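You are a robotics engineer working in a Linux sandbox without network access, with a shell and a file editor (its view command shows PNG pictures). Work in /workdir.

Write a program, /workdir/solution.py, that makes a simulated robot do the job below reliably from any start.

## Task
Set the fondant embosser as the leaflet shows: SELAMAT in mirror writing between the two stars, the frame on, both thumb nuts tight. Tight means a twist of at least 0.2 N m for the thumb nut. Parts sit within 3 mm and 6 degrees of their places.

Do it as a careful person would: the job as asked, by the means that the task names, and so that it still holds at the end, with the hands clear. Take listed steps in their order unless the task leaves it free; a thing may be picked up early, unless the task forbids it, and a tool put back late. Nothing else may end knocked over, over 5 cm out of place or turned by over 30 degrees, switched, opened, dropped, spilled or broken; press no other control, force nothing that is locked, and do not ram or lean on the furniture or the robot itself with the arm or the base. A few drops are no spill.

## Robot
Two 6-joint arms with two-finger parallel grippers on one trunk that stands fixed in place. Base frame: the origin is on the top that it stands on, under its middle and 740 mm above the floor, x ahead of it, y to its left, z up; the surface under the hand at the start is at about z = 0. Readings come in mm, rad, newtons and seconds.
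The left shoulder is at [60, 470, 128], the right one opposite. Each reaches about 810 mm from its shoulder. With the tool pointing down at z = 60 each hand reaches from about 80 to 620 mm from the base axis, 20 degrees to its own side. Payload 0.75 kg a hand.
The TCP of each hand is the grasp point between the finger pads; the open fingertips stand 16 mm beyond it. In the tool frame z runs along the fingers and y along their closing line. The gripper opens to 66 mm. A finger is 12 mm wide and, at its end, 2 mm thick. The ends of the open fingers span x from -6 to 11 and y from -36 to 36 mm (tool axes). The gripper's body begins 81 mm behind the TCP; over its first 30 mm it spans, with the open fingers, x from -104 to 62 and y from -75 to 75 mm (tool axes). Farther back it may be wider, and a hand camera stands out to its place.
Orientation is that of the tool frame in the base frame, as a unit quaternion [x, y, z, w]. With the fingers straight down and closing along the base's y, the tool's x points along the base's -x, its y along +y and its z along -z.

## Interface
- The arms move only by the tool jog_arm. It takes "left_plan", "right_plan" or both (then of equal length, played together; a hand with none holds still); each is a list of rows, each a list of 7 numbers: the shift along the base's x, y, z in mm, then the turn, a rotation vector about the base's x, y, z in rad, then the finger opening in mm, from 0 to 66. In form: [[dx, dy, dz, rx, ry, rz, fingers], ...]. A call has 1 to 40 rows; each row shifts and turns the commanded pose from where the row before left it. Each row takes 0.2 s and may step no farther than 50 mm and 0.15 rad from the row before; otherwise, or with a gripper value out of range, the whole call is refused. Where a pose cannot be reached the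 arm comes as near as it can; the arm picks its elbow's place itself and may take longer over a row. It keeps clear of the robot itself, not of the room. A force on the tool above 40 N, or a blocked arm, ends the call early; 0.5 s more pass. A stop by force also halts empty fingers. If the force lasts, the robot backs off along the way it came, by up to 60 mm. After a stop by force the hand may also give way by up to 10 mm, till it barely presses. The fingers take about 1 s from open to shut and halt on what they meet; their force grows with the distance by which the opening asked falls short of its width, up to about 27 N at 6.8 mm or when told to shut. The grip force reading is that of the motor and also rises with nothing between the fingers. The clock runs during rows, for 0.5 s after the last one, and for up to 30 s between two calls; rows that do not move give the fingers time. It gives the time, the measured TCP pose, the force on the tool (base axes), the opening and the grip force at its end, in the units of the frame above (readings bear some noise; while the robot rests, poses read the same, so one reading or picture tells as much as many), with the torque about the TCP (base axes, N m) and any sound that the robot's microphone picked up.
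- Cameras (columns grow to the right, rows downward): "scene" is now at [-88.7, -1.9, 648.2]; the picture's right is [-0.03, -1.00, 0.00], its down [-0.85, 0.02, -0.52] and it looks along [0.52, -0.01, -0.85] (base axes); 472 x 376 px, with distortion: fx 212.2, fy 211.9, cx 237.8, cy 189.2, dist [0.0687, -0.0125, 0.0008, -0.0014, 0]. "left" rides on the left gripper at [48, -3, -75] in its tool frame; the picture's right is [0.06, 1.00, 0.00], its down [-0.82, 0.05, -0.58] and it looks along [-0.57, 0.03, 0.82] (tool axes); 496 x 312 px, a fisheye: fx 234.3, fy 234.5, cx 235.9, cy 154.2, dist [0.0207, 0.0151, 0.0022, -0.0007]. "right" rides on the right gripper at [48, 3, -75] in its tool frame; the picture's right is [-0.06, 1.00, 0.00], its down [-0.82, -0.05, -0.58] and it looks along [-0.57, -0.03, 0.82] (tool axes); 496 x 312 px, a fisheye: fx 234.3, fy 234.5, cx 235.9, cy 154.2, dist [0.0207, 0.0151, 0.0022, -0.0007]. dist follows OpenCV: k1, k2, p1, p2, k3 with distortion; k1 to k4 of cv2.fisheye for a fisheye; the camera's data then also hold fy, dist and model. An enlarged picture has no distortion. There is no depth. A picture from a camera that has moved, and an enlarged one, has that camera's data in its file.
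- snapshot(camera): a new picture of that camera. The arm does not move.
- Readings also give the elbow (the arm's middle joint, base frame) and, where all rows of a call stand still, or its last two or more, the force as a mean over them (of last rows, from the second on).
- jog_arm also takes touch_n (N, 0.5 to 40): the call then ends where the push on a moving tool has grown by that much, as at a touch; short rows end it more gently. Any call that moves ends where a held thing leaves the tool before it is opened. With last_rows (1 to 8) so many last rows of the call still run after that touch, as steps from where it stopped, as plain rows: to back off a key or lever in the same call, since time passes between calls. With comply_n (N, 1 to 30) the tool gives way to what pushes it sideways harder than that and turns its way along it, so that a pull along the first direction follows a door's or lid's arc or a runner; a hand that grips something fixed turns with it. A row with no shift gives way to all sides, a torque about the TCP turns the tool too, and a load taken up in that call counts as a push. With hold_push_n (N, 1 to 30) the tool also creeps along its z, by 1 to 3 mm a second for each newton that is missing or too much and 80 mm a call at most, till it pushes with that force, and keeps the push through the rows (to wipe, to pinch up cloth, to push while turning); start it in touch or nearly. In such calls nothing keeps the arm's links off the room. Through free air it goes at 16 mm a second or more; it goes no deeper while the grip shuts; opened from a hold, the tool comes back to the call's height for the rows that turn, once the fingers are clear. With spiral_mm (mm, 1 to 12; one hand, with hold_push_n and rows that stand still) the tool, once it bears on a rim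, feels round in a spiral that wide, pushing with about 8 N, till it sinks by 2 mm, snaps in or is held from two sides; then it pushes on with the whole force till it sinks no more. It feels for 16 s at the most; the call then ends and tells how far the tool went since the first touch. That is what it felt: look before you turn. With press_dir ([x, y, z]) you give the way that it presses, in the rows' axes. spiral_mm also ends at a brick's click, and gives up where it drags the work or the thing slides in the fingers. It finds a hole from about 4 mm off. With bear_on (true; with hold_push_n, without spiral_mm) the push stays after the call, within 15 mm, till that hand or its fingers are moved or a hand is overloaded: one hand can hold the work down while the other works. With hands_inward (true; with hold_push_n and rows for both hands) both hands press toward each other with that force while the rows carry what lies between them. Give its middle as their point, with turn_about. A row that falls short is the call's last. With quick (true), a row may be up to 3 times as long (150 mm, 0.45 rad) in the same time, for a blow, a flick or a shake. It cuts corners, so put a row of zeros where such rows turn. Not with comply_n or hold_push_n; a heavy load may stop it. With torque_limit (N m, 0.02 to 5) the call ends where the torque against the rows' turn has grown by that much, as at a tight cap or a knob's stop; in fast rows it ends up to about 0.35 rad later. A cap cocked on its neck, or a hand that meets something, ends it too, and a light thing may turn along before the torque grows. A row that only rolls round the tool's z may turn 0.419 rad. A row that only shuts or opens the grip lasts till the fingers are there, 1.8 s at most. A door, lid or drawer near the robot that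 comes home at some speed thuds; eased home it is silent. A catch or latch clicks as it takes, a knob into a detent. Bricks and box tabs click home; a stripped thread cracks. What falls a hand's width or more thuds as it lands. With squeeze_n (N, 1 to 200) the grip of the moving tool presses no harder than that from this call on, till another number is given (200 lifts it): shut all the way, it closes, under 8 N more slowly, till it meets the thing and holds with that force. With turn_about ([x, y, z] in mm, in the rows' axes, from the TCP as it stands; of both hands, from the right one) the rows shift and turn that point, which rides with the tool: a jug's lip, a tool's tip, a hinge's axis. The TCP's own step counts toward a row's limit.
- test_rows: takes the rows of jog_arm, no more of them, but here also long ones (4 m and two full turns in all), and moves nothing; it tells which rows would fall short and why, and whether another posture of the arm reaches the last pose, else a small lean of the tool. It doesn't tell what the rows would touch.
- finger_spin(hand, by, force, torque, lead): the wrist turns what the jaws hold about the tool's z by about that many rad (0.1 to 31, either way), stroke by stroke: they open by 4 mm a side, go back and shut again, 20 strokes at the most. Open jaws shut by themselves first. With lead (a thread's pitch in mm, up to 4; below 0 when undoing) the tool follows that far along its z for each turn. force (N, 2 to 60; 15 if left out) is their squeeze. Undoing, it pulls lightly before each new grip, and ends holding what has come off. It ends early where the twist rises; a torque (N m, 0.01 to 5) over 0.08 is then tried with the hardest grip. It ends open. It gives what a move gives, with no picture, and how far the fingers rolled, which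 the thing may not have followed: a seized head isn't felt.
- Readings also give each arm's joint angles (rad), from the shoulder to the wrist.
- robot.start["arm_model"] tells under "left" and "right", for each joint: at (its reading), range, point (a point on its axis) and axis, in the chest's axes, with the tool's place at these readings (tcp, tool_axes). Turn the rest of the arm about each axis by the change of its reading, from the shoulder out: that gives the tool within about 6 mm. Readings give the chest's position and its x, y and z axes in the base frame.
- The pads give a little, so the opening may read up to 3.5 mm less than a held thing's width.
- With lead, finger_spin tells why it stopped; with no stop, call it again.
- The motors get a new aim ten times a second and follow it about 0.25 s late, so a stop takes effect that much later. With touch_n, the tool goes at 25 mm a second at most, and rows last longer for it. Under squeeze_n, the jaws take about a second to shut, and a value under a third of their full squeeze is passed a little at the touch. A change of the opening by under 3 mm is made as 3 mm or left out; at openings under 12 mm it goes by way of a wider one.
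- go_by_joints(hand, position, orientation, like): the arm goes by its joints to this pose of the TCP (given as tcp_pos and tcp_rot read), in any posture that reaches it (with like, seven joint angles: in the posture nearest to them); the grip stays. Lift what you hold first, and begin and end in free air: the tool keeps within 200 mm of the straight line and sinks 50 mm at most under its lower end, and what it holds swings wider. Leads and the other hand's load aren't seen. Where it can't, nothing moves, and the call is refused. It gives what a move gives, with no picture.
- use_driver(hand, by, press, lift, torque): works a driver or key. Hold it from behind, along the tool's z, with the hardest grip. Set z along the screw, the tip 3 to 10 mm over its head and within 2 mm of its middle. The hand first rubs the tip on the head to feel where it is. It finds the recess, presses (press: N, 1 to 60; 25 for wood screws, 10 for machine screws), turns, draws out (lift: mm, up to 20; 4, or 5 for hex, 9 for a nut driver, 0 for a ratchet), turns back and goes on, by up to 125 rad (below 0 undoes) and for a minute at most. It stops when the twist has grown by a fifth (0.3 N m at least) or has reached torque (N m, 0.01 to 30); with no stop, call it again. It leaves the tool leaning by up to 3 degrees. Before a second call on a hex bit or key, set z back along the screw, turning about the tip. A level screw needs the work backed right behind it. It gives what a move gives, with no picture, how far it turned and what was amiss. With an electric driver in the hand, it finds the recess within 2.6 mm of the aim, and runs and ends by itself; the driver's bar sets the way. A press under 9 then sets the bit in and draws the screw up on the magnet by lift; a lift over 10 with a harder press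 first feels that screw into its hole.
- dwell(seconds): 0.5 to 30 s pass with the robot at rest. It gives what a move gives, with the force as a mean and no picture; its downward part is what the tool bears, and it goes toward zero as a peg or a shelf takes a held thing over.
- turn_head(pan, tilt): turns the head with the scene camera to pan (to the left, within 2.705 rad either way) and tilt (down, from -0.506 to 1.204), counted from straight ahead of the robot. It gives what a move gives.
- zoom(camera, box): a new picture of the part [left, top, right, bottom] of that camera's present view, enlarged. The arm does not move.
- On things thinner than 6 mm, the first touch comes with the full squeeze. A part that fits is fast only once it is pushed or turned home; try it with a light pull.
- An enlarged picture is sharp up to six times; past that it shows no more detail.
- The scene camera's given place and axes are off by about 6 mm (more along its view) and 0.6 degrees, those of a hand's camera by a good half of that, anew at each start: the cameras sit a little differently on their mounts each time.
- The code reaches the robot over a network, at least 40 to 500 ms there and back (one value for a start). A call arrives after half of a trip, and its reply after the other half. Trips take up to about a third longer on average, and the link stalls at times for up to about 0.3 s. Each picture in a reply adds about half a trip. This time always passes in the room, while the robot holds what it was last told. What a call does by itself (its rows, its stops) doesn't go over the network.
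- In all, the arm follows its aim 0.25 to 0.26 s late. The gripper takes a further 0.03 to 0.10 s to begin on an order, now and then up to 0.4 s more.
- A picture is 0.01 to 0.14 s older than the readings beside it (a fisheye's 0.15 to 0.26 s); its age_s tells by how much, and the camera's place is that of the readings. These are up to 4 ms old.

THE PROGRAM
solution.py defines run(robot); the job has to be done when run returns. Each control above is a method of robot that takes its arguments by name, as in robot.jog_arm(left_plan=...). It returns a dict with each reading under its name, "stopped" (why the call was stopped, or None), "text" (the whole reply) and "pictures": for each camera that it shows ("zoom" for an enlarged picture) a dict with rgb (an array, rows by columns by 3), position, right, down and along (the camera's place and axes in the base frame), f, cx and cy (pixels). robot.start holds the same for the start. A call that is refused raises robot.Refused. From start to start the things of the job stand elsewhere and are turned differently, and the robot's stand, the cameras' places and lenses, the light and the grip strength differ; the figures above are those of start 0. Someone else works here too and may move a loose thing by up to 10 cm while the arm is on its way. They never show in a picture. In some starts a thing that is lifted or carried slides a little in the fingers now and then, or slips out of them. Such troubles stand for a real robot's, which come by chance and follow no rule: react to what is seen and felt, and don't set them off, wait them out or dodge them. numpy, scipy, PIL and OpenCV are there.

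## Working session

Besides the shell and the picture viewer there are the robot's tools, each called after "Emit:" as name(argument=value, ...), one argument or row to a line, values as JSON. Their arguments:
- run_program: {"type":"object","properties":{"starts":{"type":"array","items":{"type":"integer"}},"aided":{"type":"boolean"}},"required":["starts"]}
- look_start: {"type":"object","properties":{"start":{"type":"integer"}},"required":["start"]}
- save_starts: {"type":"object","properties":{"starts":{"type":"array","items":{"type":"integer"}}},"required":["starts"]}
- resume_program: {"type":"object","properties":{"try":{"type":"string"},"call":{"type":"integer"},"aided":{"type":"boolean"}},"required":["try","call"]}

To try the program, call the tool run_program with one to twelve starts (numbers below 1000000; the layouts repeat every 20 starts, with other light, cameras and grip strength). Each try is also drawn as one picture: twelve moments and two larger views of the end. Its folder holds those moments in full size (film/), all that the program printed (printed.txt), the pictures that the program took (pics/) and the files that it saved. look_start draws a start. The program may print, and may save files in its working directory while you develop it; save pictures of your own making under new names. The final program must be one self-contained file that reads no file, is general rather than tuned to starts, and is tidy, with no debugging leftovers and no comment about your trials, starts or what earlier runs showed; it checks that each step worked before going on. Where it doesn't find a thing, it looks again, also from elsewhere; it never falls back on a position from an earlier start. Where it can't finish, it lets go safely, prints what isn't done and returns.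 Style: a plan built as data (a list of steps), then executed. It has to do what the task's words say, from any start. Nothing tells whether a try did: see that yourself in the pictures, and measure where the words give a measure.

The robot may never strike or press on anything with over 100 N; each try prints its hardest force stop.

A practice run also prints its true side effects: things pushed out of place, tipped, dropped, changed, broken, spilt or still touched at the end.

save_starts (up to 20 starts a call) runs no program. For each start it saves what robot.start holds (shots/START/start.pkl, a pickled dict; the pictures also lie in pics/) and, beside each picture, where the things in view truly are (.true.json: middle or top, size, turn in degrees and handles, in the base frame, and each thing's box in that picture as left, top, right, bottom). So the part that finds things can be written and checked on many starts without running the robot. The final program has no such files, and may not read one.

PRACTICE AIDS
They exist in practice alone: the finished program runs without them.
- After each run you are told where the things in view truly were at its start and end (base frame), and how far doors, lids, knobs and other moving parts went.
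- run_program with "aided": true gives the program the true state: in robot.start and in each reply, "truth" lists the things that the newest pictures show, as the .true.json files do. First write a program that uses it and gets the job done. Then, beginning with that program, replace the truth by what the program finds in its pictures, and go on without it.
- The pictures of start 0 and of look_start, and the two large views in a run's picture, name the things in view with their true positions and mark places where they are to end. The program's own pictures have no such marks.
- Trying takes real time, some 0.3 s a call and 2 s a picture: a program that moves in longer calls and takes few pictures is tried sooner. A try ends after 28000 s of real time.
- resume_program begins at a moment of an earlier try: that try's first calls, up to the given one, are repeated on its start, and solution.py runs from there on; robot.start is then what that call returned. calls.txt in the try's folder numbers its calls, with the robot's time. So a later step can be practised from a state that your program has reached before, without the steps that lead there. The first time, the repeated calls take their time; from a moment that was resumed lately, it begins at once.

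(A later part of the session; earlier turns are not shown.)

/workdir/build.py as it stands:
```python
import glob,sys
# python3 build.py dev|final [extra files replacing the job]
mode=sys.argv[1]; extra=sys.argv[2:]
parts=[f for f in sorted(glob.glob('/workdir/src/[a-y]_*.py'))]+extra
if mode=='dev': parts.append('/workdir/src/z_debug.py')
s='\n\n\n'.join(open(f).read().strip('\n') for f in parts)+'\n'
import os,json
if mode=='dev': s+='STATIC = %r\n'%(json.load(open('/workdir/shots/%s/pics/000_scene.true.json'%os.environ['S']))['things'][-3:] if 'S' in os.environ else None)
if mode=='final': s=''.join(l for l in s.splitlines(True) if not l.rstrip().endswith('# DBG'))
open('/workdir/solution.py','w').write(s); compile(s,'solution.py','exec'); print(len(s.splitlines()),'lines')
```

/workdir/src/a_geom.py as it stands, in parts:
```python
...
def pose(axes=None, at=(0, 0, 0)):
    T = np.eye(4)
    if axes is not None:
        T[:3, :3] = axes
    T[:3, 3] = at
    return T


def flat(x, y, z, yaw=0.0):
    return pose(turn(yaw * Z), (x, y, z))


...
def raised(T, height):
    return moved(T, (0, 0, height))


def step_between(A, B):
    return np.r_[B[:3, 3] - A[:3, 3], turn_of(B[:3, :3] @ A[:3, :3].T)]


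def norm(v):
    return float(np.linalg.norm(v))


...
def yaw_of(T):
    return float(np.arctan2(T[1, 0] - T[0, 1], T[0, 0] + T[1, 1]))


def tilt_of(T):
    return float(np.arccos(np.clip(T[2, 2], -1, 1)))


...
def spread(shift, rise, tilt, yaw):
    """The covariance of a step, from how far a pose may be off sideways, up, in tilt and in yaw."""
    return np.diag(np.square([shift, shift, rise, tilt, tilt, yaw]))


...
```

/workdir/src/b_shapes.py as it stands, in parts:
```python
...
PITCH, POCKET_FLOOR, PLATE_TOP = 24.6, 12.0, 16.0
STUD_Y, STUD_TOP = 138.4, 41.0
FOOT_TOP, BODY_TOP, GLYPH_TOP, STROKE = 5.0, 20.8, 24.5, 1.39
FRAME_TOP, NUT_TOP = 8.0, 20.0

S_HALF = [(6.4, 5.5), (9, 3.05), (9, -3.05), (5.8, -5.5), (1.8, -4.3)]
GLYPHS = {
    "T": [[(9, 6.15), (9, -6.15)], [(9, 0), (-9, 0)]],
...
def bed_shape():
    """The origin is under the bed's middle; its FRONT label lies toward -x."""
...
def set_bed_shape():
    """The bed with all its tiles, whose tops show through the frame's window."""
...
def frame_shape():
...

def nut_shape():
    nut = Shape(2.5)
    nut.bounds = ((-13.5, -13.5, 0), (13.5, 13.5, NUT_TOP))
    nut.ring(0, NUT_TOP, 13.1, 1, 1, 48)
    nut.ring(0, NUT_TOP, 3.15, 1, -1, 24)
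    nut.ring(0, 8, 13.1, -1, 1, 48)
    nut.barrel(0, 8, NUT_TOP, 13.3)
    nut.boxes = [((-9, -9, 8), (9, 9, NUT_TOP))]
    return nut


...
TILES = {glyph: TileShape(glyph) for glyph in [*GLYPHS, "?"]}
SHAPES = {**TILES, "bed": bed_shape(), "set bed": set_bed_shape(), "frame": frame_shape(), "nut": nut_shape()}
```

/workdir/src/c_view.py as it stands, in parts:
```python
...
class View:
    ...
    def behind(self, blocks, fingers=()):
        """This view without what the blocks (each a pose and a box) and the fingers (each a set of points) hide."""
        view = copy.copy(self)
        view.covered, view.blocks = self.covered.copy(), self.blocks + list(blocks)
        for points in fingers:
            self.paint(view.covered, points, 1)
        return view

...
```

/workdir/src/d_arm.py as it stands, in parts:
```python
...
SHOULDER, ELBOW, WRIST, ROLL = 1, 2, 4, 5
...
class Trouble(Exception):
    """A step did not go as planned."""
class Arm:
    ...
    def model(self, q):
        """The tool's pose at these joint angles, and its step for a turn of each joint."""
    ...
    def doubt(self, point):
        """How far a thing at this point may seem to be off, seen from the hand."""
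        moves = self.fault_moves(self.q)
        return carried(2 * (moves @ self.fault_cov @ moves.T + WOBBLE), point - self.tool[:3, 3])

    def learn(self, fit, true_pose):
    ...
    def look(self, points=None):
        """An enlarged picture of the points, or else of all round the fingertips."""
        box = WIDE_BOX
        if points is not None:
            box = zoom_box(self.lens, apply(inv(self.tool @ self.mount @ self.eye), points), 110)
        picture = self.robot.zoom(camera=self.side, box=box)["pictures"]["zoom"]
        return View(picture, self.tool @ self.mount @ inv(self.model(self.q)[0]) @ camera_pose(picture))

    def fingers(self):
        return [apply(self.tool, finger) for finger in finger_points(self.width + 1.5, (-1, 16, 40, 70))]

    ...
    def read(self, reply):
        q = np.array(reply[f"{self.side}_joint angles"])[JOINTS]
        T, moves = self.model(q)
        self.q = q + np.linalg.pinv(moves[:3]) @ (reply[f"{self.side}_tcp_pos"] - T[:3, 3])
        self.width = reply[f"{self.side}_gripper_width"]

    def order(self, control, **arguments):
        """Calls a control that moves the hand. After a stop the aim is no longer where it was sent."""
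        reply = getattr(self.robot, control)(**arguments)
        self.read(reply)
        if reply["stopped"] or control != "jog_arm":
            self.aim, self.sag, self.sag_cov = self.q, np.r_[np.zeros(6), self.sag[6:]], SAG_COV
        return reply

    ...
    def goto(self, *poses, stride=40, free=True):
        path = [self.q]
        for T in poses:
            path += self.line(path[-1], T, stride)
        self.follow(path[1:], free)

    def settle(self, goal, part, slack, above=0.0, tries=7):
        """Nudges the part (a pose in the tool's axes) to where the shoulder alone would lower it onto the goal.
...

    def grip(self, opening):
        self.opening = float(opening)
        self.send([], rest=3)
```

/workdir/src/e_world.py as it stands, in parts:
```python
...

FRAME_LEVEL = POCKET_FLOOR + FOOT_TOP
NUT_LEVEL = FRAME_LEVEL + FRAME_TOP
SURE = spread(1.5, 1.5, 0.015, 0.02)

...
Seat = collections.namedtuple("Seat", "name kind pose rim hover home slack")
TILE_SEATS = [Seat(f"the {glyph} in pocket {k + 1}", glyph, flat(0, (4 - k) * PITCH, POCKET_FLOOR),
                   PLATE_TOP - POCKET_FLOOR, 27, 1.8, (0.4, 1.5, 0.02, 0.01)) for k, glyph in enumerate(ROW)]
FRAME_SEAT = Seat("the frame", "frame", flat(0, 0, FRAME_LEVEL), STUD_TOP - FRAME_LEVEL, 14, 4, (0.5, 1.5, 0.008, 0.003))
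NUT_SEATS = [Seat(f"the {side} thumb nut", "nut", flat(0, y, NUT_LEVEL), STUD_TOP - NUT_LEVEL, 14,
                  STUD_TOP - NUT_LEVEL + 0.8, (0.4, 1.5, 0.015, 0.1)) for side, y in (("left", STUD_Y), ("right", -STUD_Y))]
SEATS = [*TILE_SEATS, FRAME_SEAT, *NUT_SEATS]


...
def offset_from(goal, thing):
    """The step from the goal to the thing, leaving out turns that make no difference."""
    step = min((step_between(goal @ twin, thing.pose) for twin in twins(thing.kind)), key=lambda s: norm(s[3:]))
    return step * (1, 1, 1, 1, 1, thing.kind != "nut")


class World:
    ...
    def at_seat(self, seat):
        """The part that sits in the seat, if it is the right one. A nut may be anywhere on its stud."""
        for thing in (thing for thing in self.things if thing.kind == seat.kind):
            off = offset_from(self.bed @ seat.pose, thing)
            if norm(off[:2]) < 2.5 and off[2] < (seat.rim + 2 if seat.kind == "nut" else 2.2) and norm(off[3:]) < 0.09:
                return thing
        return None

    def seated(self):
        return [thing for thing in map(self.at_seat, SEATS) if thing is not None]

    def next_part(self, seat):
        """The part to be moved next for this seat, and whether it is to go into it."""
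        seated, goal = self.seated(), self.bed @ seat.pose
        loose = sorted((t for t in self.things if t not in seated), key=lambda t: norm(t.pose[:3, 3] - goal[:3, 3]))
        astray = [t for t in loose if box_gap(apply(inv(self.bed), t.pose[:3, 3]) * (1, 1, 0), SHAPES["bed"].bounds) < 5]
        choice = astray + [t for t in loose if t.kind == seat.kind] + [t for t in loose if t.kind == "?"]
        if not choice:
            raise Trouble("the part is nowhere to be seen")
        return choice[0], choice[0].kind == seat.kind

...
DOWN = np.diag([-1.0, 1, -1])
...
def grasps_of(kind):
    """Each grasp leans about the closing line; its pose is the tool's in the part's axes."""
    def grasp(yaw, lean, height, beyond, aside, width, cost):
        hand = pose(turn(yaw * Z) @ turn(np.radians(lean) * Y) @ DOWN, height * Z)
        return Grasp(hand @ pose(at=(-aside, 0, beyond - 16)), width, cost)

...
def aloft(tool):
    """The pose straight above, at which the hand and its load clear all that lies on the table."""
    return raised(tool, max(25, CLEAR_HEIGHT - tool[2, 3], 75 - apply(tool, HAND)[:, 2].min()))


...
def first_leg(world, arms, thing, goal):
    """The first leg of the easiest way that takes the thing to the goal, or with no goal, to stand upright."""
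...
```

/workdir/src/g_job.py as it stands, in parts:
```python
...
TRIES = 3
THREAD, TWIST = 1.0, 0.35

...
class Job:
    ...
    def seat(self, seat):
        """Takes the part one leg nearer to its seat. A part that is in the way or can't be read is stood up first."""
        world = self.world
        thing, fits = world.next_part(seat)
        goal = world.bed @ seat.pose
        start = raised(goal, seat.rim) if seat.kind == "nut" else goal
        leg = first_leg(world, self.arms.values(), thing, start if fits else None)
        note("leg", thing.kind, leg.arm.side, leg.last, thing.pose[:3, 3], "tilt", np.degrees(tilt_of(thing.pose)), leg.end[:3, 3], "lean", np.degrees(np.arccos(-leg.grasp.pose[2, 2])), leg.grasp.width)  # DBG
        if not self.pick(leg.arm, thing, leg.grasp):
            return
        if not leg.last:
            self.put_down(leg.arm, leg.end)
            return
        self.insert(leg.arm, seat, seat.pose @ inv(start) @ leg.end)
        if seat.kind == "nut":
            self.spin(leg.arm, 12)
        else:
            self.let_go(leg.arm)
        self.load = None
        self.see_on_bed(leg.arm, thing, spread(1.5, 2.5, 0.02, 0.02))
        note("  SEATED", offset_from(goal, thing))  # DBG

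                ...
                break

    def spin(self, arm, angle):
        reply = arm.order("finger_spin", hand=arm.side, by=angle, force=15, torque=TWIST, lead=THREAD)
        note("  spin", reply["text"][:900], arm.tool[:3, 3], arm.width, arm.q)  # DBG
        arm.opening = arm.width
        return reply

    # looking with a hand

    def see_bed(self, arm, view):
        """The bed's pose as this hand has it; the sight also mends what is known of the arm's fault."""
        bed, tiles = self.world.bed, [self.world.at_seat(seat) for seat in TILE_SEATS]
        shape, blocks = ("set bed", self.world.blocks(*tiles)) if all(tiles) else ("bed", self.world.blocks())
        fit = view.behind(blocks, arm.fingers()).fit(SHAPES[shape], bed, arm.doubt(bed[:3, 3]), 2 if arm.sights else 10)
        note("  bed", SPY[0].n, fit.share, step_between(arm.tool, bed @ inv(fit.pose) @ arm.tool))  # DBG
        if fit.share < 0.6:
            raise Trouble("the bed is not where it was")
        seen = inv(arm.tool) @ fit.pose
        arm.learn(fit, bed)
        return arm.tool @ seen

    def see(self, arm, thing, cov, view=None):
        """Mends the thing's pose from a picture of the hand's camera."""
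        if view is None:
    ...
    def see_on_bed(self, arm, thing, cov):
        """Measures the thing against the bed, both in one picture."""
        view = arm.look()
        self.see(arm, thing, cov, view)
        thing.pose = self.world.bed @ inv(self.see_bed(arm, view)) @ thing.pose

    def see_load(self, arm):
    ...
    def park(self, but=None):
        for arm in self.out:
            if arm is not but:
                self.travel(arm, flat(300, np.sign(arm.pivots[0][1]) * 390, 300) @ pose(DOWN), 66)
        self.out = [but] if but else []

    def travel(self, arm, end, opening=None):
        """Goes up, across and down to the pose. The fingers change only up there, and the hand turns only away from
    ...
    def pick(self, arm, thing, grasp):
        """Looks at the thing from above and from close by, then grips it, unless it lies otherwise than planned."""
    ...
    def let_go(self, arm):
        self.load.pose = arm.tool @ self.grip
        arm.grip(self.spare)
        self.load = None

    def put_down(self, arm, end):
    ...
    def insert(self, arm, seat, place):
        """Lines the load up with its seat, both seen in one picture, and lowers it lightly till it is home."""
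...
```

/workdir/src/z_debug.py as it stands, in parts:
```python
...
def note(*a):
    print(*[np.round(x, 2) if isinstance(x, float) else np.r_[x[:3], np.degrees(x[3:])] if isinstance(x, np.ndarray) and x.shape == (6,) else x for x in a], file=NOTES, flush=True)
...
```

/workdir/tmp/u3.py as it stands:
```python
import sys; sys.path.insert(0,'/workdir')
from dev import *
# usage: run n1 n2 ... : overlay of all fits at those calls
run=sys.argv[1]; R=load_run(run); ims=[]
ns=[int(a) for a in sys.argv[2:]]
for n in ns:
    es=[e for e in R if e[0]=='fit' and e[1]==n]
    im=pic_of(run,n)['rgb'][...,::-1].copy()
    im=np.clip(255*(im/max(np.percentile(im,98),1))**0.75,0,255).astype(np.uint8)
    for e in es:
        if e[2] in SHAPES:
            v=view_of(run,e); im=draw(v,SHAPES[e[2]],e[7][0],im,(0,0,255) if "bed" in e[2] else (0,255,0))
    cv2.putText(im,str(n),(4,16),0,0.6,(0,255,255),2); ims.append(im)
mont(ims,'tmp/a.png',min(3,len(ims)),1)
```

```bash
cd /workdir; python3 - <<'E'
p='src/b_shapes.py'; s=open(p).read()
s=s.replace('''def nut_shape():''','''def clamped_bed_shape():
    bed, frame = set_bed_shape(), frame_shape()
    bed.edges = np.vstack([bed.edges, frame.edges + np.r_[FRAME_LEVEL * Z, np.zeros(11)]])
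    bed.boxes += [box + FRAME_LEVEL * Z for box in frame.boxes]
    return bed


def nut_shape():''')
s=s.replace('''FRAME_TOP, NUT_TOP = 8.0, 20.0
''','''FRAME_TOP, NUT_TOP = 8.0, 20.0
FRAME_LEVEL = POCKET_FLOOR + FOOT_TOP
NUT_LEVEL = FRAME_LEVEL + FRAME_TOP
''')
s=s.replace('''SHAPES = {**TILES, "bed": bed_shape(), "set bed": set_bed_shape(), "frame": frame_shape(), "nut": nut_shape()}''','''SHAPES = {**TILES, "frame": frame_shape(), "nut": nut_shape(),
          "bed": bed_shape(), "set bed": set_bed_shape(), "clamped bed": clamped_bed_shape()}''')
open(p,'w').write(s)

p='src/e_world.py'; s=open(p).read()
s=s.replace('''FRAME_LEVEL = POCKET_FLOOR + FOOT_TOP
NUT_LEVEL = FRAME_LEVEL + FRAME_TOP
''','')
s=s.replace('''FRAME_SEAT = Seat("the frame", "frame", flat(0, 0, FRAME_LEVEL), STUD_TOP - FRAME_LEVEL, 14, 4, (0.5, 1.5, 0.008, 0.003))
NUT_SEATS = [Seat(f"the {side} thumb nut", "nut", flat(0, y, NUT_LEVEL), STUD_TOP - NUT_LEVEL, 14,
                  STUD_TOP - NUT_LEVEL + 0.8, (0.4, 1.5, 0.015, 0.1)) for side, y in (("left", STUD_Y), ("right", -STUD_Y))]
''','''FRAME_SEAT = Seat("the frame", "frame", flat(0, 0, FRAME_LEVEL), STUD_TOP - FRAME_LEVEL, 14, 4,
                  (0.5, 1.5, 0.008, 0.003))
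NUT_SEATS = [Seat(f"the {side} thumb nut", "nut", flat(0, y, NUT_LEVEL), STUD_TOP - NUT_LEVEL, 14, 12,
                  (0.5, 1.5, 0.015, 0.1)) for side, y in (("left", STUD_Y), ("right", -STUD_Y))]
''')
s=s.replace('''off[2] < (seat.rim + 2 if seat.kind == "nut" else 2.2)''','''off[2] < (10 if seat.kind == "nut" else 2.2)''')
s=s.replace('''    def next_part(self, seat):''','''    def bed_now(self):
        """The bed's shape with as much of the assembly as is on it, and the parts that this shape includes."""
        tiles, frame = [self.at_seat(seat) for seat in TILE_SEATS], self.at_seat(FRAME_SEAT)
        if not all(tiles):
            return SHAPES["bed"], []
        return (SHAPES["clamped bed"], tiles + [frame]) if frame else (SHAPES["set bed"], tiles)

    def next_part(self, seat):''')
open(p,'w').write(s)

p='src/d_arm.py'; s=open(p).read()
s=s.replace('''    def grip(self, opening):''','''    def roll(self, angle, rows=14, **limits):
        """Rolls the wrist alone to this angle, and gives the twist with which the tool then turns clockwise."""
        axis, change = self.model(self.aim)[1][3:, ROLL], angle - self.aim[ROLL]
        self.aim = self.aim + change * np.eye(6)[ROLL]
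        plan = [[0.0, 0.0, 0.0, *(axis * change / rows).tolist(), self.opening]] * rows
        reply = self.order("jog_arm", **{f"{self.side}_plan": plan}, **limits)
        note("  roll", self.q[ROLL], self.tool[:3, 3], np.degrees(tilt_of(self.tool @ pose(DOWN))), self.width, reply[f"{self.side}_wrist_torque"], [(t["centre"], t["yaw"]) for t in reply.get("truth", []) if "nut" in t["name"] or "frame" in t["name"]])  # DBG
        return reply[f"{self.side}_wrist_torque"][2]

    def grip(self, opening):''')
open(p,'w').write(s)

p='src/g_job.py'; s=open(p).read()
a=s.index("        start = raised(goal, seat.rim) if"); b=s.index("    # looking with a hand")
s=s[:a]+'''        leg = first_leg(world, self.arms.values(), thing, goal if fits else None)
        note("leg", thing.kind, leg.arm.side, leg.last, thing.pose[:3, 3], "tilt", np.degrees(tilt_of(thing.pose)), leg.end[:3, 3], "lean", np.degrees(np.arccos(-leg.grasp.pose[2, 2])), leg.grasp.width)  # DBG
        if not self.pick(leg.arm, thing, leg.grasp):
            return
        if not leg.last:
            self.put_down(leg.arm, leg.end)
            return
        self.insert(leg.arm, seat, inv(world.bed) @ leg.end)
        self.let_go(leg.arm)
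        self.see_on_bed(leg.arm, thing, spread(1.5, 3, 0.02, 0.02))
        note("  SEATED", offset_from(goal, thing))  # DBG

    def tighten(self, seat):
        """Runs the nut down stroke by stroke, till the wrist feels it tight and the camera sees it on the frame."""
        nut = self.world.at_seat(seat)
        arm = min(self.arms.values(), key=lambda arm: norm(arm.pivots[0] - nut.pose[:3, 3]))
        self.park(but=arm)
        if norm(arm.tool[:3, 3] - nut.pose[:3, 3]) > 30:
            self.travel(arm, aloft(nut.pose @ NUT_GRASP.pose), 39)
            self.see(arm, nut, nut.doubt + arm.doubt(nut.pose[:3, 3]))
        for _ in range(12):
            arm.roll(STROKE_END)
            self.see_on_bed(arm, nut, spread(2, 2, 0.01, 0.001))
            height = offset_from(self.world.bed @ seat.pose, nut)[2]
            tool = flat(*nut.pose[:3, 3], yaw_of(arm.tool @ inv(NUT_GRASP.pose))) @ NUT_GRASP.pose
            note("  NUT", height, step_between(arm.tool, tool))  # DBG
            if norm(arm.tool[:3, 3] - tool[:3, 3]) > 8:
                arm.goto(raised(tool, 2), stride=10)
            arm.settle(tool, np.eye(4), (1.0, 1.5, 0.025, 1), tries=4)
            arm.grip(0)
            twist = arm.roll(-STROKE_END, 14 if height > 2 else 40, torque_limit=TWIST)
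            if twist > 0.15:
                for _ in range(8):
                    arm.roll(arm.aim[ROLL] - 0.02, 2)
            arm.grip(39)
            if twist > 0.15:
                self.see_on_bed(arm, nut, spread(2, 2, 0.01, 0.001))
                note("  NUT", offset_from(self.world.bed @ seat.pose, nut))  # DBG
                break

'''+s[b:]
s=s.replace("THREAD, TWIST = 1.0, 0.35","STROKE_END, TWIST = 2.7, 0.3\nNUT_GRASP = grasps_of('nut')[0]")
s=s.replace('''        bed, tiles = self.world.bed, [self.world.at_seat(seat) for seat in TILE_SEATS]
        shape, blocks = ("set bed", self.world.blocks(*tiles)) if all(tiles) else ("bed", self.world.blocks())
        fit = view.behind(blocks, arm.fingers()).fit(SHAPES[shape], bed, arm.doubt(bed[:3, 3]), 2 if arm.sights else 10)
''','''        bed, (shape, parts) = self.world.bed, self.world.bed_now()
        view = view.behind(self.world.blocks(*parts), arm.fingers())
        fit = view.fit(shape, bed, arm.doubt(bed[:3, 3]), 2 if arm.sights else 10)
''')
open(p,'w').write(s)
E
S=2 python3 build.py dev; sed -n '313,316p' runs/020_start2/calls.txt
```

```text
1322 lines
313 652.0 s jog_arm
314 652.2 s zoom
315 658.2 s jog_arm
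316 664.1 s jog_arm
```

Emit:
resume_program(
  try="020_start2",
  call=314,
  aided=true,
)

```text
start 2: the program ran to its end; ended at 1035 s after 183 calls; force stops 0; side effects: none; picture: runs/023_start2/film.png
truly, at the start (base frame, mm): star tile middle [207.0, 235.0, 26.0], turned -110.0 degrees; letter t tile middle [203.0, -130.0, 26.0], turned -67.0 degrees; letter a tile middle [345.0, 225.0, 26.0], turned -87.0 degrees; letter m tile middle [345.0, -195.0, 26.0], turned -93.0 degrees; letter a tile middle [177.0, 8.0, 26.0], turned -79.0 degrees; letter l tile middle [213.0, -279.0, 26.0], turned 128.0 degrees; letter e tile middle [401.0, 367.0, 26.0], turned 108.0 degrees; letter s tile middle [281.0, 374.0, 26.0], turned -116.0 degrees; star tile middle [449.0, -349.0, 26.0], turned 142.0 degrees; clamp frame middle [425.0, 15.0, 28.0], turned -90.0 degrees; thumb nut middle [425.0, -195.0, 24.0], turned 180.0 degrees; thumb nut middle [428.0, -240.0, 24.0], turned 3.0 degrees; embosser bed middle [305.0, 15.0, 34.0], turned -90.0 degrees; embosser work board middle [325.0, 15.0, 12.0], turned -90.0 degrees; fondant embosser leaflet middle [605.0, 60.0, 133.0], turned -87.0 degrees
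truly, at the end (base frame, mm): star tile middle [313.0, 111.0, 38.0], turned -91.0 degrees; letter t tile middle [313.0, 86.0, 38.0], turned -90.0 degrees; letter a tile middle [312.0, 12.0, 38.0], turned -91.0 degrees; letter m tile middle [312.0, 37.0, 38.0], turned -90.0 degrees; letter a tile middle [313.0, 61.0, 38.0], turned -91.0 degrees; letter l tile middle [311.0, -12.0, 38.0], turned -90.0 degrees; letter e tile middle [312.0, -36.0, 38.0], turned -91.0 degrees; letter s tile middle [312.0, -61.0, 38.0], turned -91.0 degrees; star tile middle [311.0, -86.0, 38.0], turned -91.0 degrees; clamp frame middle [312.0, 14.0, 35.0], turned -90.0 degrees; thumb nut middle [313.0, 151.0, 49.0], turned 161.0 degrees; thumb nut middle [311.0, -125.0, 55.0], turned -15.0 degrees
tighten the right thumb nut: the part is not where it was
seat the * in pocket 1: no hand can bring the part
seat the * in pocket 1: no hand can bring the part
seat the * in pocket 1: no hand can bring the part
Not done: seat the * in pocket 1; seat the T in pocket 2; seat the A in pocket 3; seat the M in pocket 4; seat the A in pocket 5; seat the L in pocket 6; seat the E in pocket 7; seat the S in pocket 8; seat the * in pocket 9; seat the frame; seat the left thumb nut; seat the right thumb nut; tighten the right thumb nut; survey the finished embosser
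calls 183 pictures 49 cpu 18
```

```bash
cd /workdir; sed -n '19,240p' runs/023_start2/notes.txt | grep -v "^  see\|settle" | cut -c1-200 | sed 's/\.0\b//g' | head -120
```

```text
STEP survey the row of tiles 28 723.2
CALL 30 snapshot {'camera': 'scene'} taken
STEP seat the left thumb nut 30 728.9
leg nut right False [ 425. -195.   14.] tilt 0 [220.   0.  14.] lean 0 27
  width 25.8
STEP seat the left thumb nut 48 762.2
leg nut left True [218.88  -0.9   15.75] tilt 0.05 [305.  153.4  39. ] lean 0 27
  width 25.8
  bed 64 0.67 [-0.72 -1.28 -0.37  0.62  0.43 -0.22]
  OFF [-0.31 -0.06 28.05  0.8   0.21 -0.2 ] 28.29
  bed 66 0.65 [-0.57 -0.88 -0.21  0.47  0.35 -0.19]
  OFF [ 0.88 -0.29 21.23  0.29 -0.53 -0.27] 21.41
  bed 74 0.63 [-0.49 -0.38 -0.16  0.18  0.34 -0.17]
  OFF [ 0.86  0.55 13.59  0.58 -0.11 -0.68] 13.75
  bed 76 0.66 [-0.69 -0.43 -0.33  0.23  0.32 -0.18]
  OFF [ 0.69  0.05  7.47 -0.41  0.46  0.01] 7.67
  bed 78 0.65 [-0.73 -0.6  -0.32 -0.    0.33 -0.21]
  SEATED [ 0.67  0.13  6.06 -0.71  0.39 -0.  ]
STEP tighten the left thumb nut 78 816.9
  roll 2.69 [302.27 153.07  72.47] 1.97 38.9 [-0.07, -0.03, -0.03] [([304, 16, 35], -90), ([305, 153, 55], -179), ([428, -240, 24], 3)]
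  bed 80 0.74 [-0.02 -0.65 -0.39  0.44  0.23 -0.27]
  NUT 6.4 [ 3.39  0.45 -3.47  1.48 -1.2   0.  ]
  roll -2.69 [306.93 152.6   67.94] 1.2 25.1 [-0.16, 0.15, 0.05] [([304, 16, 35], -90), ([305, 153, 54], -134), ([428, -240, 24], 3)]
  roll 2.68 [304.53 152.88  67.73] 0.58 39.1 [-0.01, -0.02, -0.02] [([304, 16, 35], -90), ([305, 153, 54], -134), ([428, -240, 24], 3)]
  bed 86 0.69 [-0.13 -0.46 -0.29  0.35 -0.04 -0.41]
  NUT 5.66 [ 0.89  0.18  0.43  0.48  0.38 -0.  ]
  roll -2.69 [305.87 153.08  67.64] 1.02 25.5 [-0.06, 0.06, -0.01] [([304, 16, 35], -90), ([305, 153, 53], -78), ([428, -240, 24], 3)]
  roll 2.69 [303.52 153.79  67.42] 0.32 39.4 [-0.07, 0, -0.01] [([304, 16, 35], -90), ([305, 153, 53], -78), ([428, -240, 24], 3)]
  bed 91 0.71 [ 0.02 -0.51 -0.05  0.34  0.19 -0.25]
  NUT 4.57 [ 1.8  -0.58 -0.4   0.25  0.13 -0.  ]
  roll -2.69 [306.62 152.64  66.68] 1.13 25.6 [-0.11, 0.17, 0.04] [([304, 16, 35], -90), ([305, 153, 52], -22), ([428, -240, 24], 3)]
  roll 2.68 [305.35 153.04  66.48] 0.77 38.7 [-0.1, -0.04, 0.03] [([304, 16, 35], -90), ([305, 153, 52], -22), ([428, -240, 24], 3)]
  bed 97 0.69 [-0.84 -0.95 -0.28 -0.01 -0.05 -0.36]
  NUT 3.65 [ 0.42  0.58 -0.32  0.56  0.68 -0.  ]
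  roll -2.69 [305.43 152.7   66.17] 1.02 25.6 [-0.24, 0.01, 0.02] [([304, 16, 35], -90), ([305, 153, 51], 27), ([428, -240, 24], 3)]
  roll 2.69 [305.2  153.59  65.97] 0.85 38.7 [-0.06, -0.09, 0.04] [([304, 16, 35], -90), ([305, 153, 51], 27), ([428, -240, 24], 3)]
  bed 102 0.71 [ 0.51 -0.52 -0.23  0.17  0.07 -0.31]
  NUT 2.58 [-0.94 -0.42 -0.88  0.38  0.73 -0.  ]
  roll -2.69 [305.71 152.89  65.75] 0.91 25.3 [-0.24, 0.03, 0.06] [([304, 16, 35], -90), ([305, 153, 50], 83), ([428, -240, 24], 3)]
  roll 2.68 [304.59 152.19  66.24] 0.74 39.4 [0.02, 0.05, 0.02] [([304, 16, 35], -90), ([305, 153, 50], 82), ([428, -240, 24], 3)]
  bed 108 0.68 [-0.45 -0.52 -0.4   0.01 -0.06 -0.45]
  NUT 1.72 [ 0.79  1.02 -2.    0.72  0.33  0.  ]
  roll -2.71 [305.05 153.02  62.93] 0.51 25.2 [0.06, -0.12, 0.01] [([304, 16, 35], -90), ([305, 153, 50], 136), ([428, -240, 24], 3)]
  roll 2.68 [304.62 153.42  62.83] 0.43 39.1 [-0.13, -0.04, 0] [([304, 16, 35], -90), ([305, 153, 50], 136), ([428, -240, 24], 3)]
  bed 114 0.69 [-0.23 -0.48 -0.27  0.35  0.1  -0.29]
  NUT 0.97 [ 0.41 -0.08  0.63  0.07  0.36 -0.  ]
  roll -2.69 [304.25 153.24  61.73] 0.28 25.2 [-0.17, -0.03, 0.07] [([305, 16, 35], -90), ([305, 153, 49], -164), ([428, -240, 24], 3)]
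  roll 2.68 [304.31 153.75  61.74] 0.21 39.1 [0.06, 0.04, 0] [([305, 16, 35], -90), ([305, 153, 49], -164), ([428, -240, 24], 3)]
  bed 119 0.72 [ 0.13 -0.26 -0.31  0.07  0.1  -0.38]
  NUT 0.06 [ 0.4  -0.64  0.82 -0.02  0.18  0.  ]
STOPPED 121 jog_arm stopped in row 7 (left hand): the torque grew by the amount asked; the commanded pose is now the measured one
  roll 1.9 [305.92 154.01  62.24] 0.13 25.1 [0.15, 0.08, -0.12] [([305, 16, 35], -90), ([305, 153, 49], 163), ([428, -240, 24], 3)]
  roll 2.72 [305.   154.74  62.36] 0.96 39.1 [0.05, 0.1, 0] [([305, 16, 35], -90), ([305, 153, 49], 163), ([428, -240, 24], 3)]
  bed 124 0.78 [ 0.16 -0.32 -0.4   0.14  0.28 -0.12]
  NUT -0.19 [ 0.11 -1.21 -0.03 -0.75  0.51 -0.  ]
STOPPED 128 jog_arm stopped in row 3 (left hand): the torque grew by the amount asked; the commanded pose is now the measured one
  roll 2.38 [305.65 152.95  62.42] 0.21 25.2 [0.06, 0.08, -0.08] [([305, 16, 35], -90), ([305, 153, 49], 162), ([428, -240, 24], 3)]
  roll 2.71 [305.35 152.77  62.43] 0.56 39.1 [-0.03, -0.07, -0.03] [([305, 16, 35], -90), ([305, 153, 49], 162), ([428, -240, 24], 3)]
  bed 131 0.74 [ 0.05 -0.37 -0.19  0.25  0.18 -0.07]
  NUT -0.14 [-0.08  0.81 -0.1  -0.16  0.54  0.  ]
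STOPPED 133 jog_arm stopped in row 4 (left hand): the torque grew by the amount asked; the commanded pose is now the measured one
  roll 2.34 [305.59 151.96  62.44] 0.37 25.3 [0.12, 0.06, -0.11] [([305, 16, 35], -90), ([305, 153, 49], 162), ([428, -240, 24], 3)]
  roll 2.72 [305.68 153.16  62.55] 0.45 39.1 [0.1, 0.05, -0.04] [([305, 16, 35], -90), ([305, 153, 49], 162), ([428, -240, 24], 3)]
  bed 136 0.76 [ 0.16 -0.36 -0.39  0.29  0.17 -0.12]
  NUT -0.02 [-0.5   0.48 -0.03 -0.12  0.44  0.  ]
STOPPED 138 jog_arm stopped in row 4 (left hand): the torque grew by the amount asked; the commanded pose is now the measured one
  roll 2.35 [305.76 151.93  62.4 ] 0.36 25.2 [0.11, 0.11, -0.13] [([305, 16, 35], -90), ([305, 153, 49], 162), ([428, -240, 24], 3)]
  roll 2.72 [305.86 153.05  62.31] 0.46 39.1 [-0.01, 0.03, 0.01] [([305, 16, 35], -90), ([305, 153, 49], 162), ([428, -240, 24], 3)]
  bed 141 0.77 [ 0.04 -0.45 -0.38  0.14  0.24 -0.18]
  NUT -0.13 [-0.45  0.65  0.05 -0.09  0.42 -0.  ]
STOPPED 143 jog_arm stopped in row 11 (left hand): the held thing left the tool; the commanded pose is now the measured one
  roll 1.3 [297.77 146.77  63.03] 1.82 0 [0.01, -0.03, 0.01] [([309, 18, 35], -92), ([313, 155, 49], 159), ([428, -240, 24], 3)]
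STEP seat the right thumb nut 144 964.6
leg nut right True [ 428. -240.   14.] tilt 0 [ 305.  -123.4   39. ] lean 0 27
  width 25.8
  bed 156 0.75 [-1.   -2.92 -0.28 -0.47 -0.09  1.49]
  OFF [-1.01 -2.54 24.89 -0.95  0.37  1.63] 25.22
  bed 164 0.77 [-0.69 -1.19 -0.68 -0.3  -0.17  1.19]
  OFF [-0.21  0.16  9.11 -1.61  0.29  0.78] 9.56
  bed 166 0.78 [-0.39 -1.35 -0.73 -0.24 -0.19  1.21]
  SEATED [-0.22 -0.45  6.97 -0.81 -0.05  0.  ]
STEP tighten the right thumb nut 166 1002.5
  roll 2.72 [ 304.51 -120.39   71.17] 3.61 38.9 [0.13, -0.04, -0.01] [([309, 18, 35], -92), ([313, 155, 49], 159), ([305, -121, 55], 3)]
  bed 168 0.72 [ 0.32 -2.66 -0.28 -0.14 -0.06  0.84]
  NUT 6.68 [ 0.42 -0.12 -1.98  3.3  -1.27  0.  ]
STOPPED 174 jog_arm stopped in row 4 (right hand): the held thing left the tool; the commanded pose is now the measured one
  roll 1.43 [ 297.08 -113.59   69.1 ] 2.51 0 [-0.01, -0.04, 0.01] [([313, 15, 35], -90), ([313, 152, 49], 161), ([313, -124, 55], -12)]
  roll 2.7 [ 297.47 -107.51   72.35] 2.93 39.4 [0.11, 0.05, 0.27] [([312, 14, 35], -90), ([313, 151, 49], 161), ([311, -125, 55], -15)]
TROUBLE the part is not where it was
STEP free_hands both hands 177 1023.7
STEP survey the parts 179 1031.8
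CALL 180 snapshot {'camera': 'scene'} taken
STEP seat the * in pocket 1 180 1031.8
TROUBLE no hand can bring the part
STEP free_hands both hands 180 1031.8
STEP survey the parts 180 1031.8
CALL 181 snapshot {'camera': 'scene'} taken
STEP seat the * in pocket 1 181 1031.8
TROUBLE no hand can bring the part
STEP free_hands both hands 181 1031.8
STEP survey the parts 181 1031.8
CALL 182 snapshot {'camera': 'scene'} taken
STEP seat the * in pocket 1 182 1031.8
TROUBLE no hand can bring the part
STEP free_hands both hands 182 1031.8
STEP survey the parts 182 1031.8
CALL 183 snapshot {'camera': 'scene'} taken
STEP free_hands both hands 183 1031.8
```

```bash
cd /workdir
python3 - <<'E'
p='src/e_world.py'; s=open(p).read()
s=s.replace('''    def bed_now(self):''','''    def move_bed(self, T):
        """The bed lies loose; what sits on it goes with it."""
        bed = flat(*T[:2, 3], BOARD_TOP, yaw_of(T))
        for thing in self.seated():
            thing.pose = bed @ inv(self.bed) @ thing.pose
        self.bed = bed

    def bed_now(self):''')
open(p,'w').write(s)

p='src/d_arm.py'; s=open(p).read()
a=s.index("    def roll(self"); b=s.index("    def grip(self")
s=s[:a]+'''    def roll(self, angle, rows=14, **limits):
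        """Rolls the wrist alone to this angle, and tells whether a rising twist stopped it."""
        axis, change = self.model(self.aim)[1][3:, ROLL], angle - self.aim[ROLL]
        self.aim = self.aim + change * np.eye(6)[ROLL]
        plan = [[0.0, 0.0, 0.0, *(axis * change / rows).tolist(), self.opening]] * rows
        reply = self.order("jog_arm", **{f"{self.side}_plan": plan}, **limits)
        note("  roll", self.q[ROLL], self.tool[:3, 3], self.width, reply[f"{self.side}_finger_force"], reply[f"{self.side}_wrist_torque"][2], [(t["centre"], t["yaw"]) for t in reply.get("truth", []) if "nut" in t["name"] and norm(t["centre"] - self.tool[:3, 3]) < 50])  # DBG
        if reply["stopped"] and "torque" not in reply["stopped"]:
            raise Trouble(f"the {self.side} arm stopped: {reply['stopped']}")
        return bool(reply["stopped"])

'''+s[b:]
open(p,'w').write(s)

p='src/g_job.py'; s=open(p).read()
a=s.index("        for _ in range(12):\n            arm.roll(STROKE_END)"); b=s.index("    # looking with a hand")
s=s[:a]+'''        for _ in range(12):
            arm.roll(STROKE_END)
            seen = self.see_on_bed(arm, nut, spread(2, 2, 0.01, 0.001))
            height = offset_from(self.world.bed @ seat.pose, nut)[2]
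            tool = flat(*seen[:3, 3], yaw_of(arm.tool @ inv(NUT_GRIP))) @ NUT_GRIP
            note("  NUT", height, step_between(arm.tool, tool))  # DBG
            if norm(arm.tool[:3, 3] - tool[:3, 3]) > 8:
                arm.goto(raised(tool, 2), stride=10)
            arm.settle(tool, np.eye(4), (0.8, 1.2, 0.025, 1), tries=5)
            arm.grip(0)
            tight = arm.roll(-STROKE_END, 14 if height > 2 else 40, torque_limit=TWIST)
            if tight:
                for _ in range(12):
                    arm.roll(arm.aim[ROLL] - 0.04, 2)
            arm.grip(39)
            if tight:
                self.see_on_bed(arm, nut, spread(2, 2, 0.01, 0.001))
                note("  NUT", offset_from(self.world.bed @ seat.pose, nut))  # DBG
                break

'''+s[b:]
s=s.replace("STROKE_END, TWIST = 2.7, 0.3\nNUT_GRASP = grasps_of('nut')[0]","STROKE_END, TWIST = 2.7, 0.15\nNUT_GRIP = pose(DOWN, (0, 0, 21))")
s=s.replace("aloft(nut.pose @ NUT_GRASP.pose)","aloft(nut.pose @ NUT_GRIP)")
s=s.replace('''        arm.learn(fit, bed)
        return arm.tool @ seen
''','''        arm.learn(fit, bed)
        if len(arm.sights) > 3:
            self.world.move_bed(arm.tool @ seen)
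        return arm.tool @ seen
''')
s=s.replace('''        """Measures the thing against the bed, both in one picture."""
        view = arm.look()
        self.see(arm, thing, cov, view)
        thing.pose = self.world.bed @ inv(self.see_bed(arm, view)) @ thing.pose
''','''        """Measures the thing against the bed, both in one picture, and gives its pose as this hand has it."""
        view = arm.look()
        self.see(arm, thing, cov, view)
        from_hand = inv(arm.tool) @ thing.pose
        bed = self.see_bed(arm, view)
        thing.pose = self.world.bed @ inv(bed) @ arm.tool @ from_hand
        return arm.tool @ from_hand
''')
open(p,'w').write(s)
E
S=2 python3 build.py dev; sed -n '420,423p' runs/023_start2/calls.txt
```

```text
1336 lines
420 876.8 s jog_arm
421 880.3 s jog_arm
422 880.5 s zoom
423 882.6 s jog_arm
```

Emit:
resume_program(
  try="023_start2",
  call=425,
  aided=true,
)

```text
start 2: the program ran to its end; ended at 1281 s after 189 calls; force stops 0; side effects: none; picture: runs/024_start2/film.png
truly, at the start (base frame, mm): star tile middle [207.0, 235.0, 26.0], turned -110.0 degrees; letter t tile middle [203.0, -130.0, 26.0], turned -67.0 degrees; letter a tile middle [345.0, 225.0, 26.0], turned -87.0 degrees; letter m tile middle [345.0, -195.0, 26.0], turned -93.0 degrees; letter a tile middle [177.0, 8.0, 26.0], turned -79.0 degrees; letter l tile middle [213.0, -279.0, 26.0], turned 128.0 degrees; letter e tile middle [401.0, 367.0, 26.0], turned 108.0 degrees; letter s tile middle [281.0, 374.0, 26.0], turned -116.0 degrees; star tile middle [449.0, -349.0, 26.0], turned 142.0 degrees; clamp frame middle [425.0, 15.0, 28.0], turned -90.0 degrees; thumb nut middle [425.0, -195.0, 24.0], turned 180.0 degrees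; thumb nut middle [428.0, -240.0, 24.0], turned 3.0 degrees; embosser bed middle [305.0, 15.0, 34.0], turned -90.0 degrees; embosser work board middle [325.0, 15.0, 12.0], turned -90.0 degrees; fondant embosser leaflet middle [605.0, 60.0, 133.0], turned -87.0 degrees
truly, at the end (base frame, mm): star tile middle [304.0, 114.0, 38.0], turned -90.0 degrees; letter t tile middle [305.0, 89.0, 38.0], turned -90.0 degrees; letter a tile middle [305.0, 15.0, 38.0], turned -91.0 degrees; letter m tile middle [304.0, 40.0, 38.0], turned -90.0 degrees; letter a tile middle [305.0, 64.0, 38.0], turned -90.0 degrees; letter l tile middle [305.0, -9.0, 38.0], turned -89.0 degrees; letter e tile middle [305.0, -33.0, 38.0], turned -90.0 degrees; letter s tile middle [305.0, -58.0, 38.0], turned -90.0 degrees; star tile middle [304.0, -83.0, 38.0], turned -90.0 degrees; clamp frame middle [305.0, 17.0, 35.0], turned -90.0 degrees; thumb nut middle [305.0, 154.0, 49.0], turned 159.0 degrees; thumb nut middle [305.0, -122.0, 55.0], turned 154.0 degrees
The embosser is set.
calls 189 pictures 37 cpu 10
```

```bash
cd /workdir; sed -n '19,240p' runs/024_start2/notes.txt | grep -v "^  see\|settle\|^  bed\|roll 2.[67]" | cut -c1-150 | sed 's/\.0\b//g' | head -120
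```

```text
STEP survey the row of tiles 29 967.6
CALL 31 snapshot {'camera': 'scene'} taken
STEP tighten the left thumb nut 31 973.3
  NUT 0.32 [  1.87   3.36 -24.49   1.24   0.62  -0.  ]
  roll -2.69 [305.63 153.29  61.53] 25.1 33.2 0.07 [([305, 154, 49], -162)]
  NUT -0.23 [-1.13  1.17 -2.66  0.43 -0.62  0.  ]
STOPPED 49 jog_arm stopped in row 7 (left hand): the torque grew by the amount asked; the commanded pose is now the measured one
  roll 2.1 [306.24 154.93  60.02] 25.1 33.1 -0.2 [([305, 154, 49], 173)]
  roll 2.09 [306.24 154.94  60.02] 25.1 33 0.16 [([305, 154, 49], 173)]
  roll 2.06 [306.26 154.86  60.02] 25.1 32.6 0.21 [([305, 154, 49], 172)]
  roll 2.01 [306.28 154.79  59.92] 25.1 32.5 0.24 [([305, 154, 49], 170)]
  roll 1.97 [306.3  154.72  59.91] 25.1 32.8 0.27 [([305, 154, 49], 168)]
  roll 1.94 [306.31 154.74  59.91] 25.1 32.6 0.37 [([305, 154, 49], 166)]
  roll 1.89 [306.43 154.77  59.9 ] 25.1 32.8 0.37 [([305, 154, 49], 164)]
  roll 1.86 [306.36 154.68  59.91] 25.2 32.8 0.39 [([305, 154, 49], 163)]
  roll 1.82 [306.28 154.61  59.91] 25.2 33.4 0.37 [([305, 154, 49], 161)]
  roll 1.78 [306.21 154.43  60.01] 25.3 33.1 0.42 [([305, 154, 49], 160)]
  roll 1.74 [306.13 154.25  60.  ] 25.2 33 0.4 [([305, 154, 49], 159)]
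  roll 1.7 [305.86 153.97  60.1 ] 25.3 33.1 0.4 [([305, 154, 49], 159)]
  roll 1.66 [305.69 153.49  59.8 ] 25.5 33.1 0.34 [([305, 154, 49], 158)]
  NUT [ 0.47 -0.39  0.22  0.42  0.35 -0.  ]
STEP seat the right thumb nut 63 1030.5
leg nut right True [ 428. -240.   14.] tilt 0 [ 308.68 -121.87   39.  ] lean 0 27
  width 25.3
  OFF [ 2.04  0.48 25.94 -0.04  0.56  0.85] 26.07
  OFF [ 0.24 -0.78  8.76  0.41 -1.6  -0.32] 9.23
  SEATED [-1.15 -0.19  6.51  0.48 -0.92 -0.  ]
STEP tighten the right thumb nut 84 1066.5
  NUT 6.51 [ 5.76  3.97  1.89  2.87 -2.74 -0.  ]
  roll -2.69 [ 307.82 -121.74   65.99] 25.8 33 -0.02 [([305, -122, 55], -30)]
  NUT 6.95 [ 1.9   1.47  4.83 -0.48  0.62 -0.  ]
  roll -2.69 [ 308.4  -121.38   71.31] 25.1 33.1 0 [([305, -122, 57], -76)]
  NUT 6.85 [-0.6  -0.95 -5.26 -0.81  1.14 -0.  ]
  roll -2.7 [ 308.03 -121.73   66.9 ] 25.6 32.8 0 [([305, -122, 55], -126)]
  NUT 6.93 [-0.13  0.53  1.18 -0.29  0.62  0.  ]
  roll -2.69 [ 307.75 -121.69   66.03] 25.6 33.4 0 [([305, -122, 55], -176)]
  NUT 6.69 [ 0.38 -0.08  1.86  0.05  0.48 -0.  ]
  roll -2.69 [ 308.46 -121.35   69.66] 25.1 32.9 0.02 [([305, -122, 58], 133)]
  NUT 6.72 [-0.85 -1.05 -3.65 -0.53  0.93  0.  ]
  roll -2.69 [ 307.8  -122.06   66.52] 25.3 33.1 0.01 [([305, -122, 55], 77)]
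  NUT 6.69 [ 0.91 -0.14  1.76 -0.2   0.44  0.  ]
  roll -2.7 [ 308.17 -121.56   66.51] 25.3 32.7 0.03 [([305, -122, 55], 38)]
  NUT 6.75 [0.46 1.88 3.53 0.58 0.7  0.  ]
  roll -2.7 [ 308.75 -120.76   71.81] 25.1 32.7 -0.04 [([305, -122, 57], -14)]
  NUT 6.72 [-0.73 -1.91 -5.28 -0.81  1.3   0.  ]
  roll -2.69 [ 308.17 -121.45   66.19] 25.8 33.5 -0.03 [([305, -122, 55], -64)]
  NUT 6.68 [ 0.17 -0.61  1.7  -0.01  0.6  -0.  ]
  roll -2.7 [ 307.83 -122.06   69.91] 25.2 32.4 -0.01 [([305, -123, 57], -110)]
  NUT 6.75 [ 0.67 -0.14 -3.54 -0.22  0.82 -0.  ]
  roll -2.69 [ 307.83 -121.07   66.84] 25.6 32.9 -0.01 [([305, -122, 55], -158)]
  NUT 6.83 [-0.7   1.45  1.75  0.24  0.8   0.  ]
  roll -2.7 [ 307.92 -121.55   65.92] 25.6 32.8 -0.05 [([305, -122, 55], 153)]
STEP survey the finished embosser 185 1267.9
CALL 189 snapshot {'camera': 'scene'} taken
```

```bash
cd /workdir; tail -14 runs/024_start2/calls.txt | tr '\n' ';'; tail -22 runs/024_start2/notes.txt | cut -c1-140; python3 tmp/u3.py 024_start2 $(grep "see nut" runs/024_start2/notes.txt | awk '{print $3}' | sed -n '2p;10p;$p')
```

```text
601 1252.2 s jog_arm;602 1252.4 s zoom;603 1254.5 s jog_arm;604 1256.2 s jog_arm;605 1257.9 s jog_arm;606 1259.6 s jog_arm;607 1261.3 s jog_arm;608 1262.9 s jog_arm;609 1266.4 s jog_arm;610 1267.9 s jog_arm;611 1269.5 s jog_arm;612 1278.2 s jog_arm;613 1280.2 s jog_arm;614 1280.4 s snapshot;  settle 2 0.83 [ 0.1  -0.54  0.38 -0.07  0.54  5.43]
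  roll -2.69 [ 308.17 -121.45   66.19] 25.8 33.5 -0.03 [([305.0, -122.0, 55.0], -64.0)]
  roll 2.69 [ 307.44 -121.07   65.33] 38.9 0.0 -0.02 [([305.0, -122.0, 55.0], -64.0)]
  see nut 160 0.73 [-0.1  -0.3   0.31  0.15 -0.01 -0.  ]
  bed 160 0.75 [-0.41  0.09 -0.36 -0.28 -0.12  0.48]
  NUT 6.68 [ 0.17 -0.61  1.7  -0.01  0.6  -0.  ]
  settle 3 0.54 [ 0.13 -0.21  0.09  0.14  0.61  2.64]
  roll -2.7 [ 307.83 -122.06   69.91] 25.2 32.4 -0.01 [([305.0, -123.0, 57.0], -110.0)]
  roll 2.68 [ 306.7  -121.59   70.56] 39.1 0.1 0.03 [([305.0, -122.0, 55.0], -110.0)]
  see nut 168 0.74 [ 0.09 -0.07  0.35  0.14  0.1  -0.  ]
  bed 168 0.75 [ 0.35  0.42 -0.27 -0.21  0.05 -0.36]
  NUT 6.75 [ 0.67 -0.14 -3.54 -0.22  0.82 -0.  ]
  settle 4 0.92 [-0.14 -0.63  0.14  0.01  0.6   5.74]
  roll -2.69 [ 307.83 -121.07   66.84] 25.6 32.9 -0.01 [([305.0, -122.0, 55.0], -158.0)]
  roll 2.68 [ 307.85 -122.59   65.3 ] 38.7 0.1 -0.06 [([305.0, -122.0, 55.0], -157.0)]
  see nut 177 0.74 [-0.46  0.38  0.3   0.14  0.04 -0.  ]
  bed 177 0.76 [ 0.06 -0.08 -0.22 -0.23 -0.02  0.14]
  NUT 6.83 [-0.7   1.45  1.75  0.24  0.8   0.  ]
  settle 4 1.2 [ 0.15 -0.89  0.9  -0.35  0.45  1.45]
  roll -2.7 [ 307.92 -121.55   65.92] 25.6 32.8 -0.05 [([305.0, -122.0, 55.0], 153.0)]
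STEP survey the finished embosser 185 1267.9
CALL 189 snapshot {'camera': 'scene'} taken
```

View /workdir/tmp/a.png

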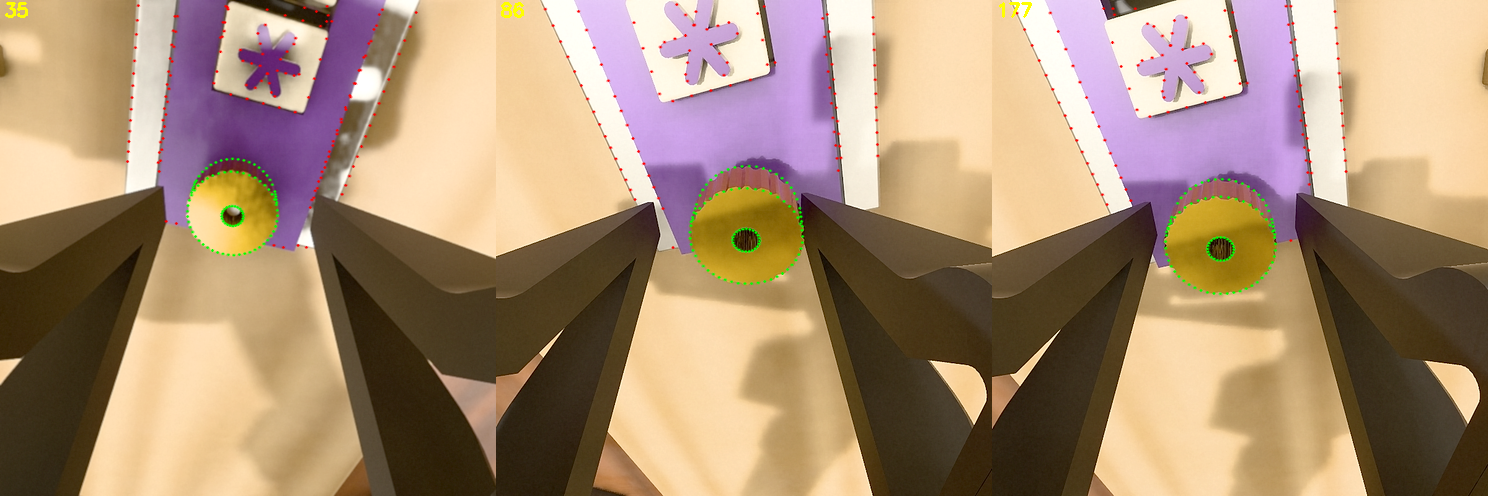

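```bash
cd /workdir; cat > tmp/x1.py <<'E'
def run(robot):
    arm=Arm(robot,'right'); arm.opening=0.0
    def down(d):
        r=robot.jog_arm(right_plan=[[0,0,-d/2,0,0,0,arm.opening]]*2+[[0,0,0,0,0,0,arm.opening]]*2); print('down',r['right_tcp_pos'],r['right_contact_force'])
    for k in range(3):
        down(4)
        for a in (1.3,0,-1.3,-2.7): arm.roll(a,5)
        arm.grip(39); arm.roll(2.7); arm.grip(0)
E
S=2 python3 build.py dev tmp/x1.py
```

```text
1346 lines
```

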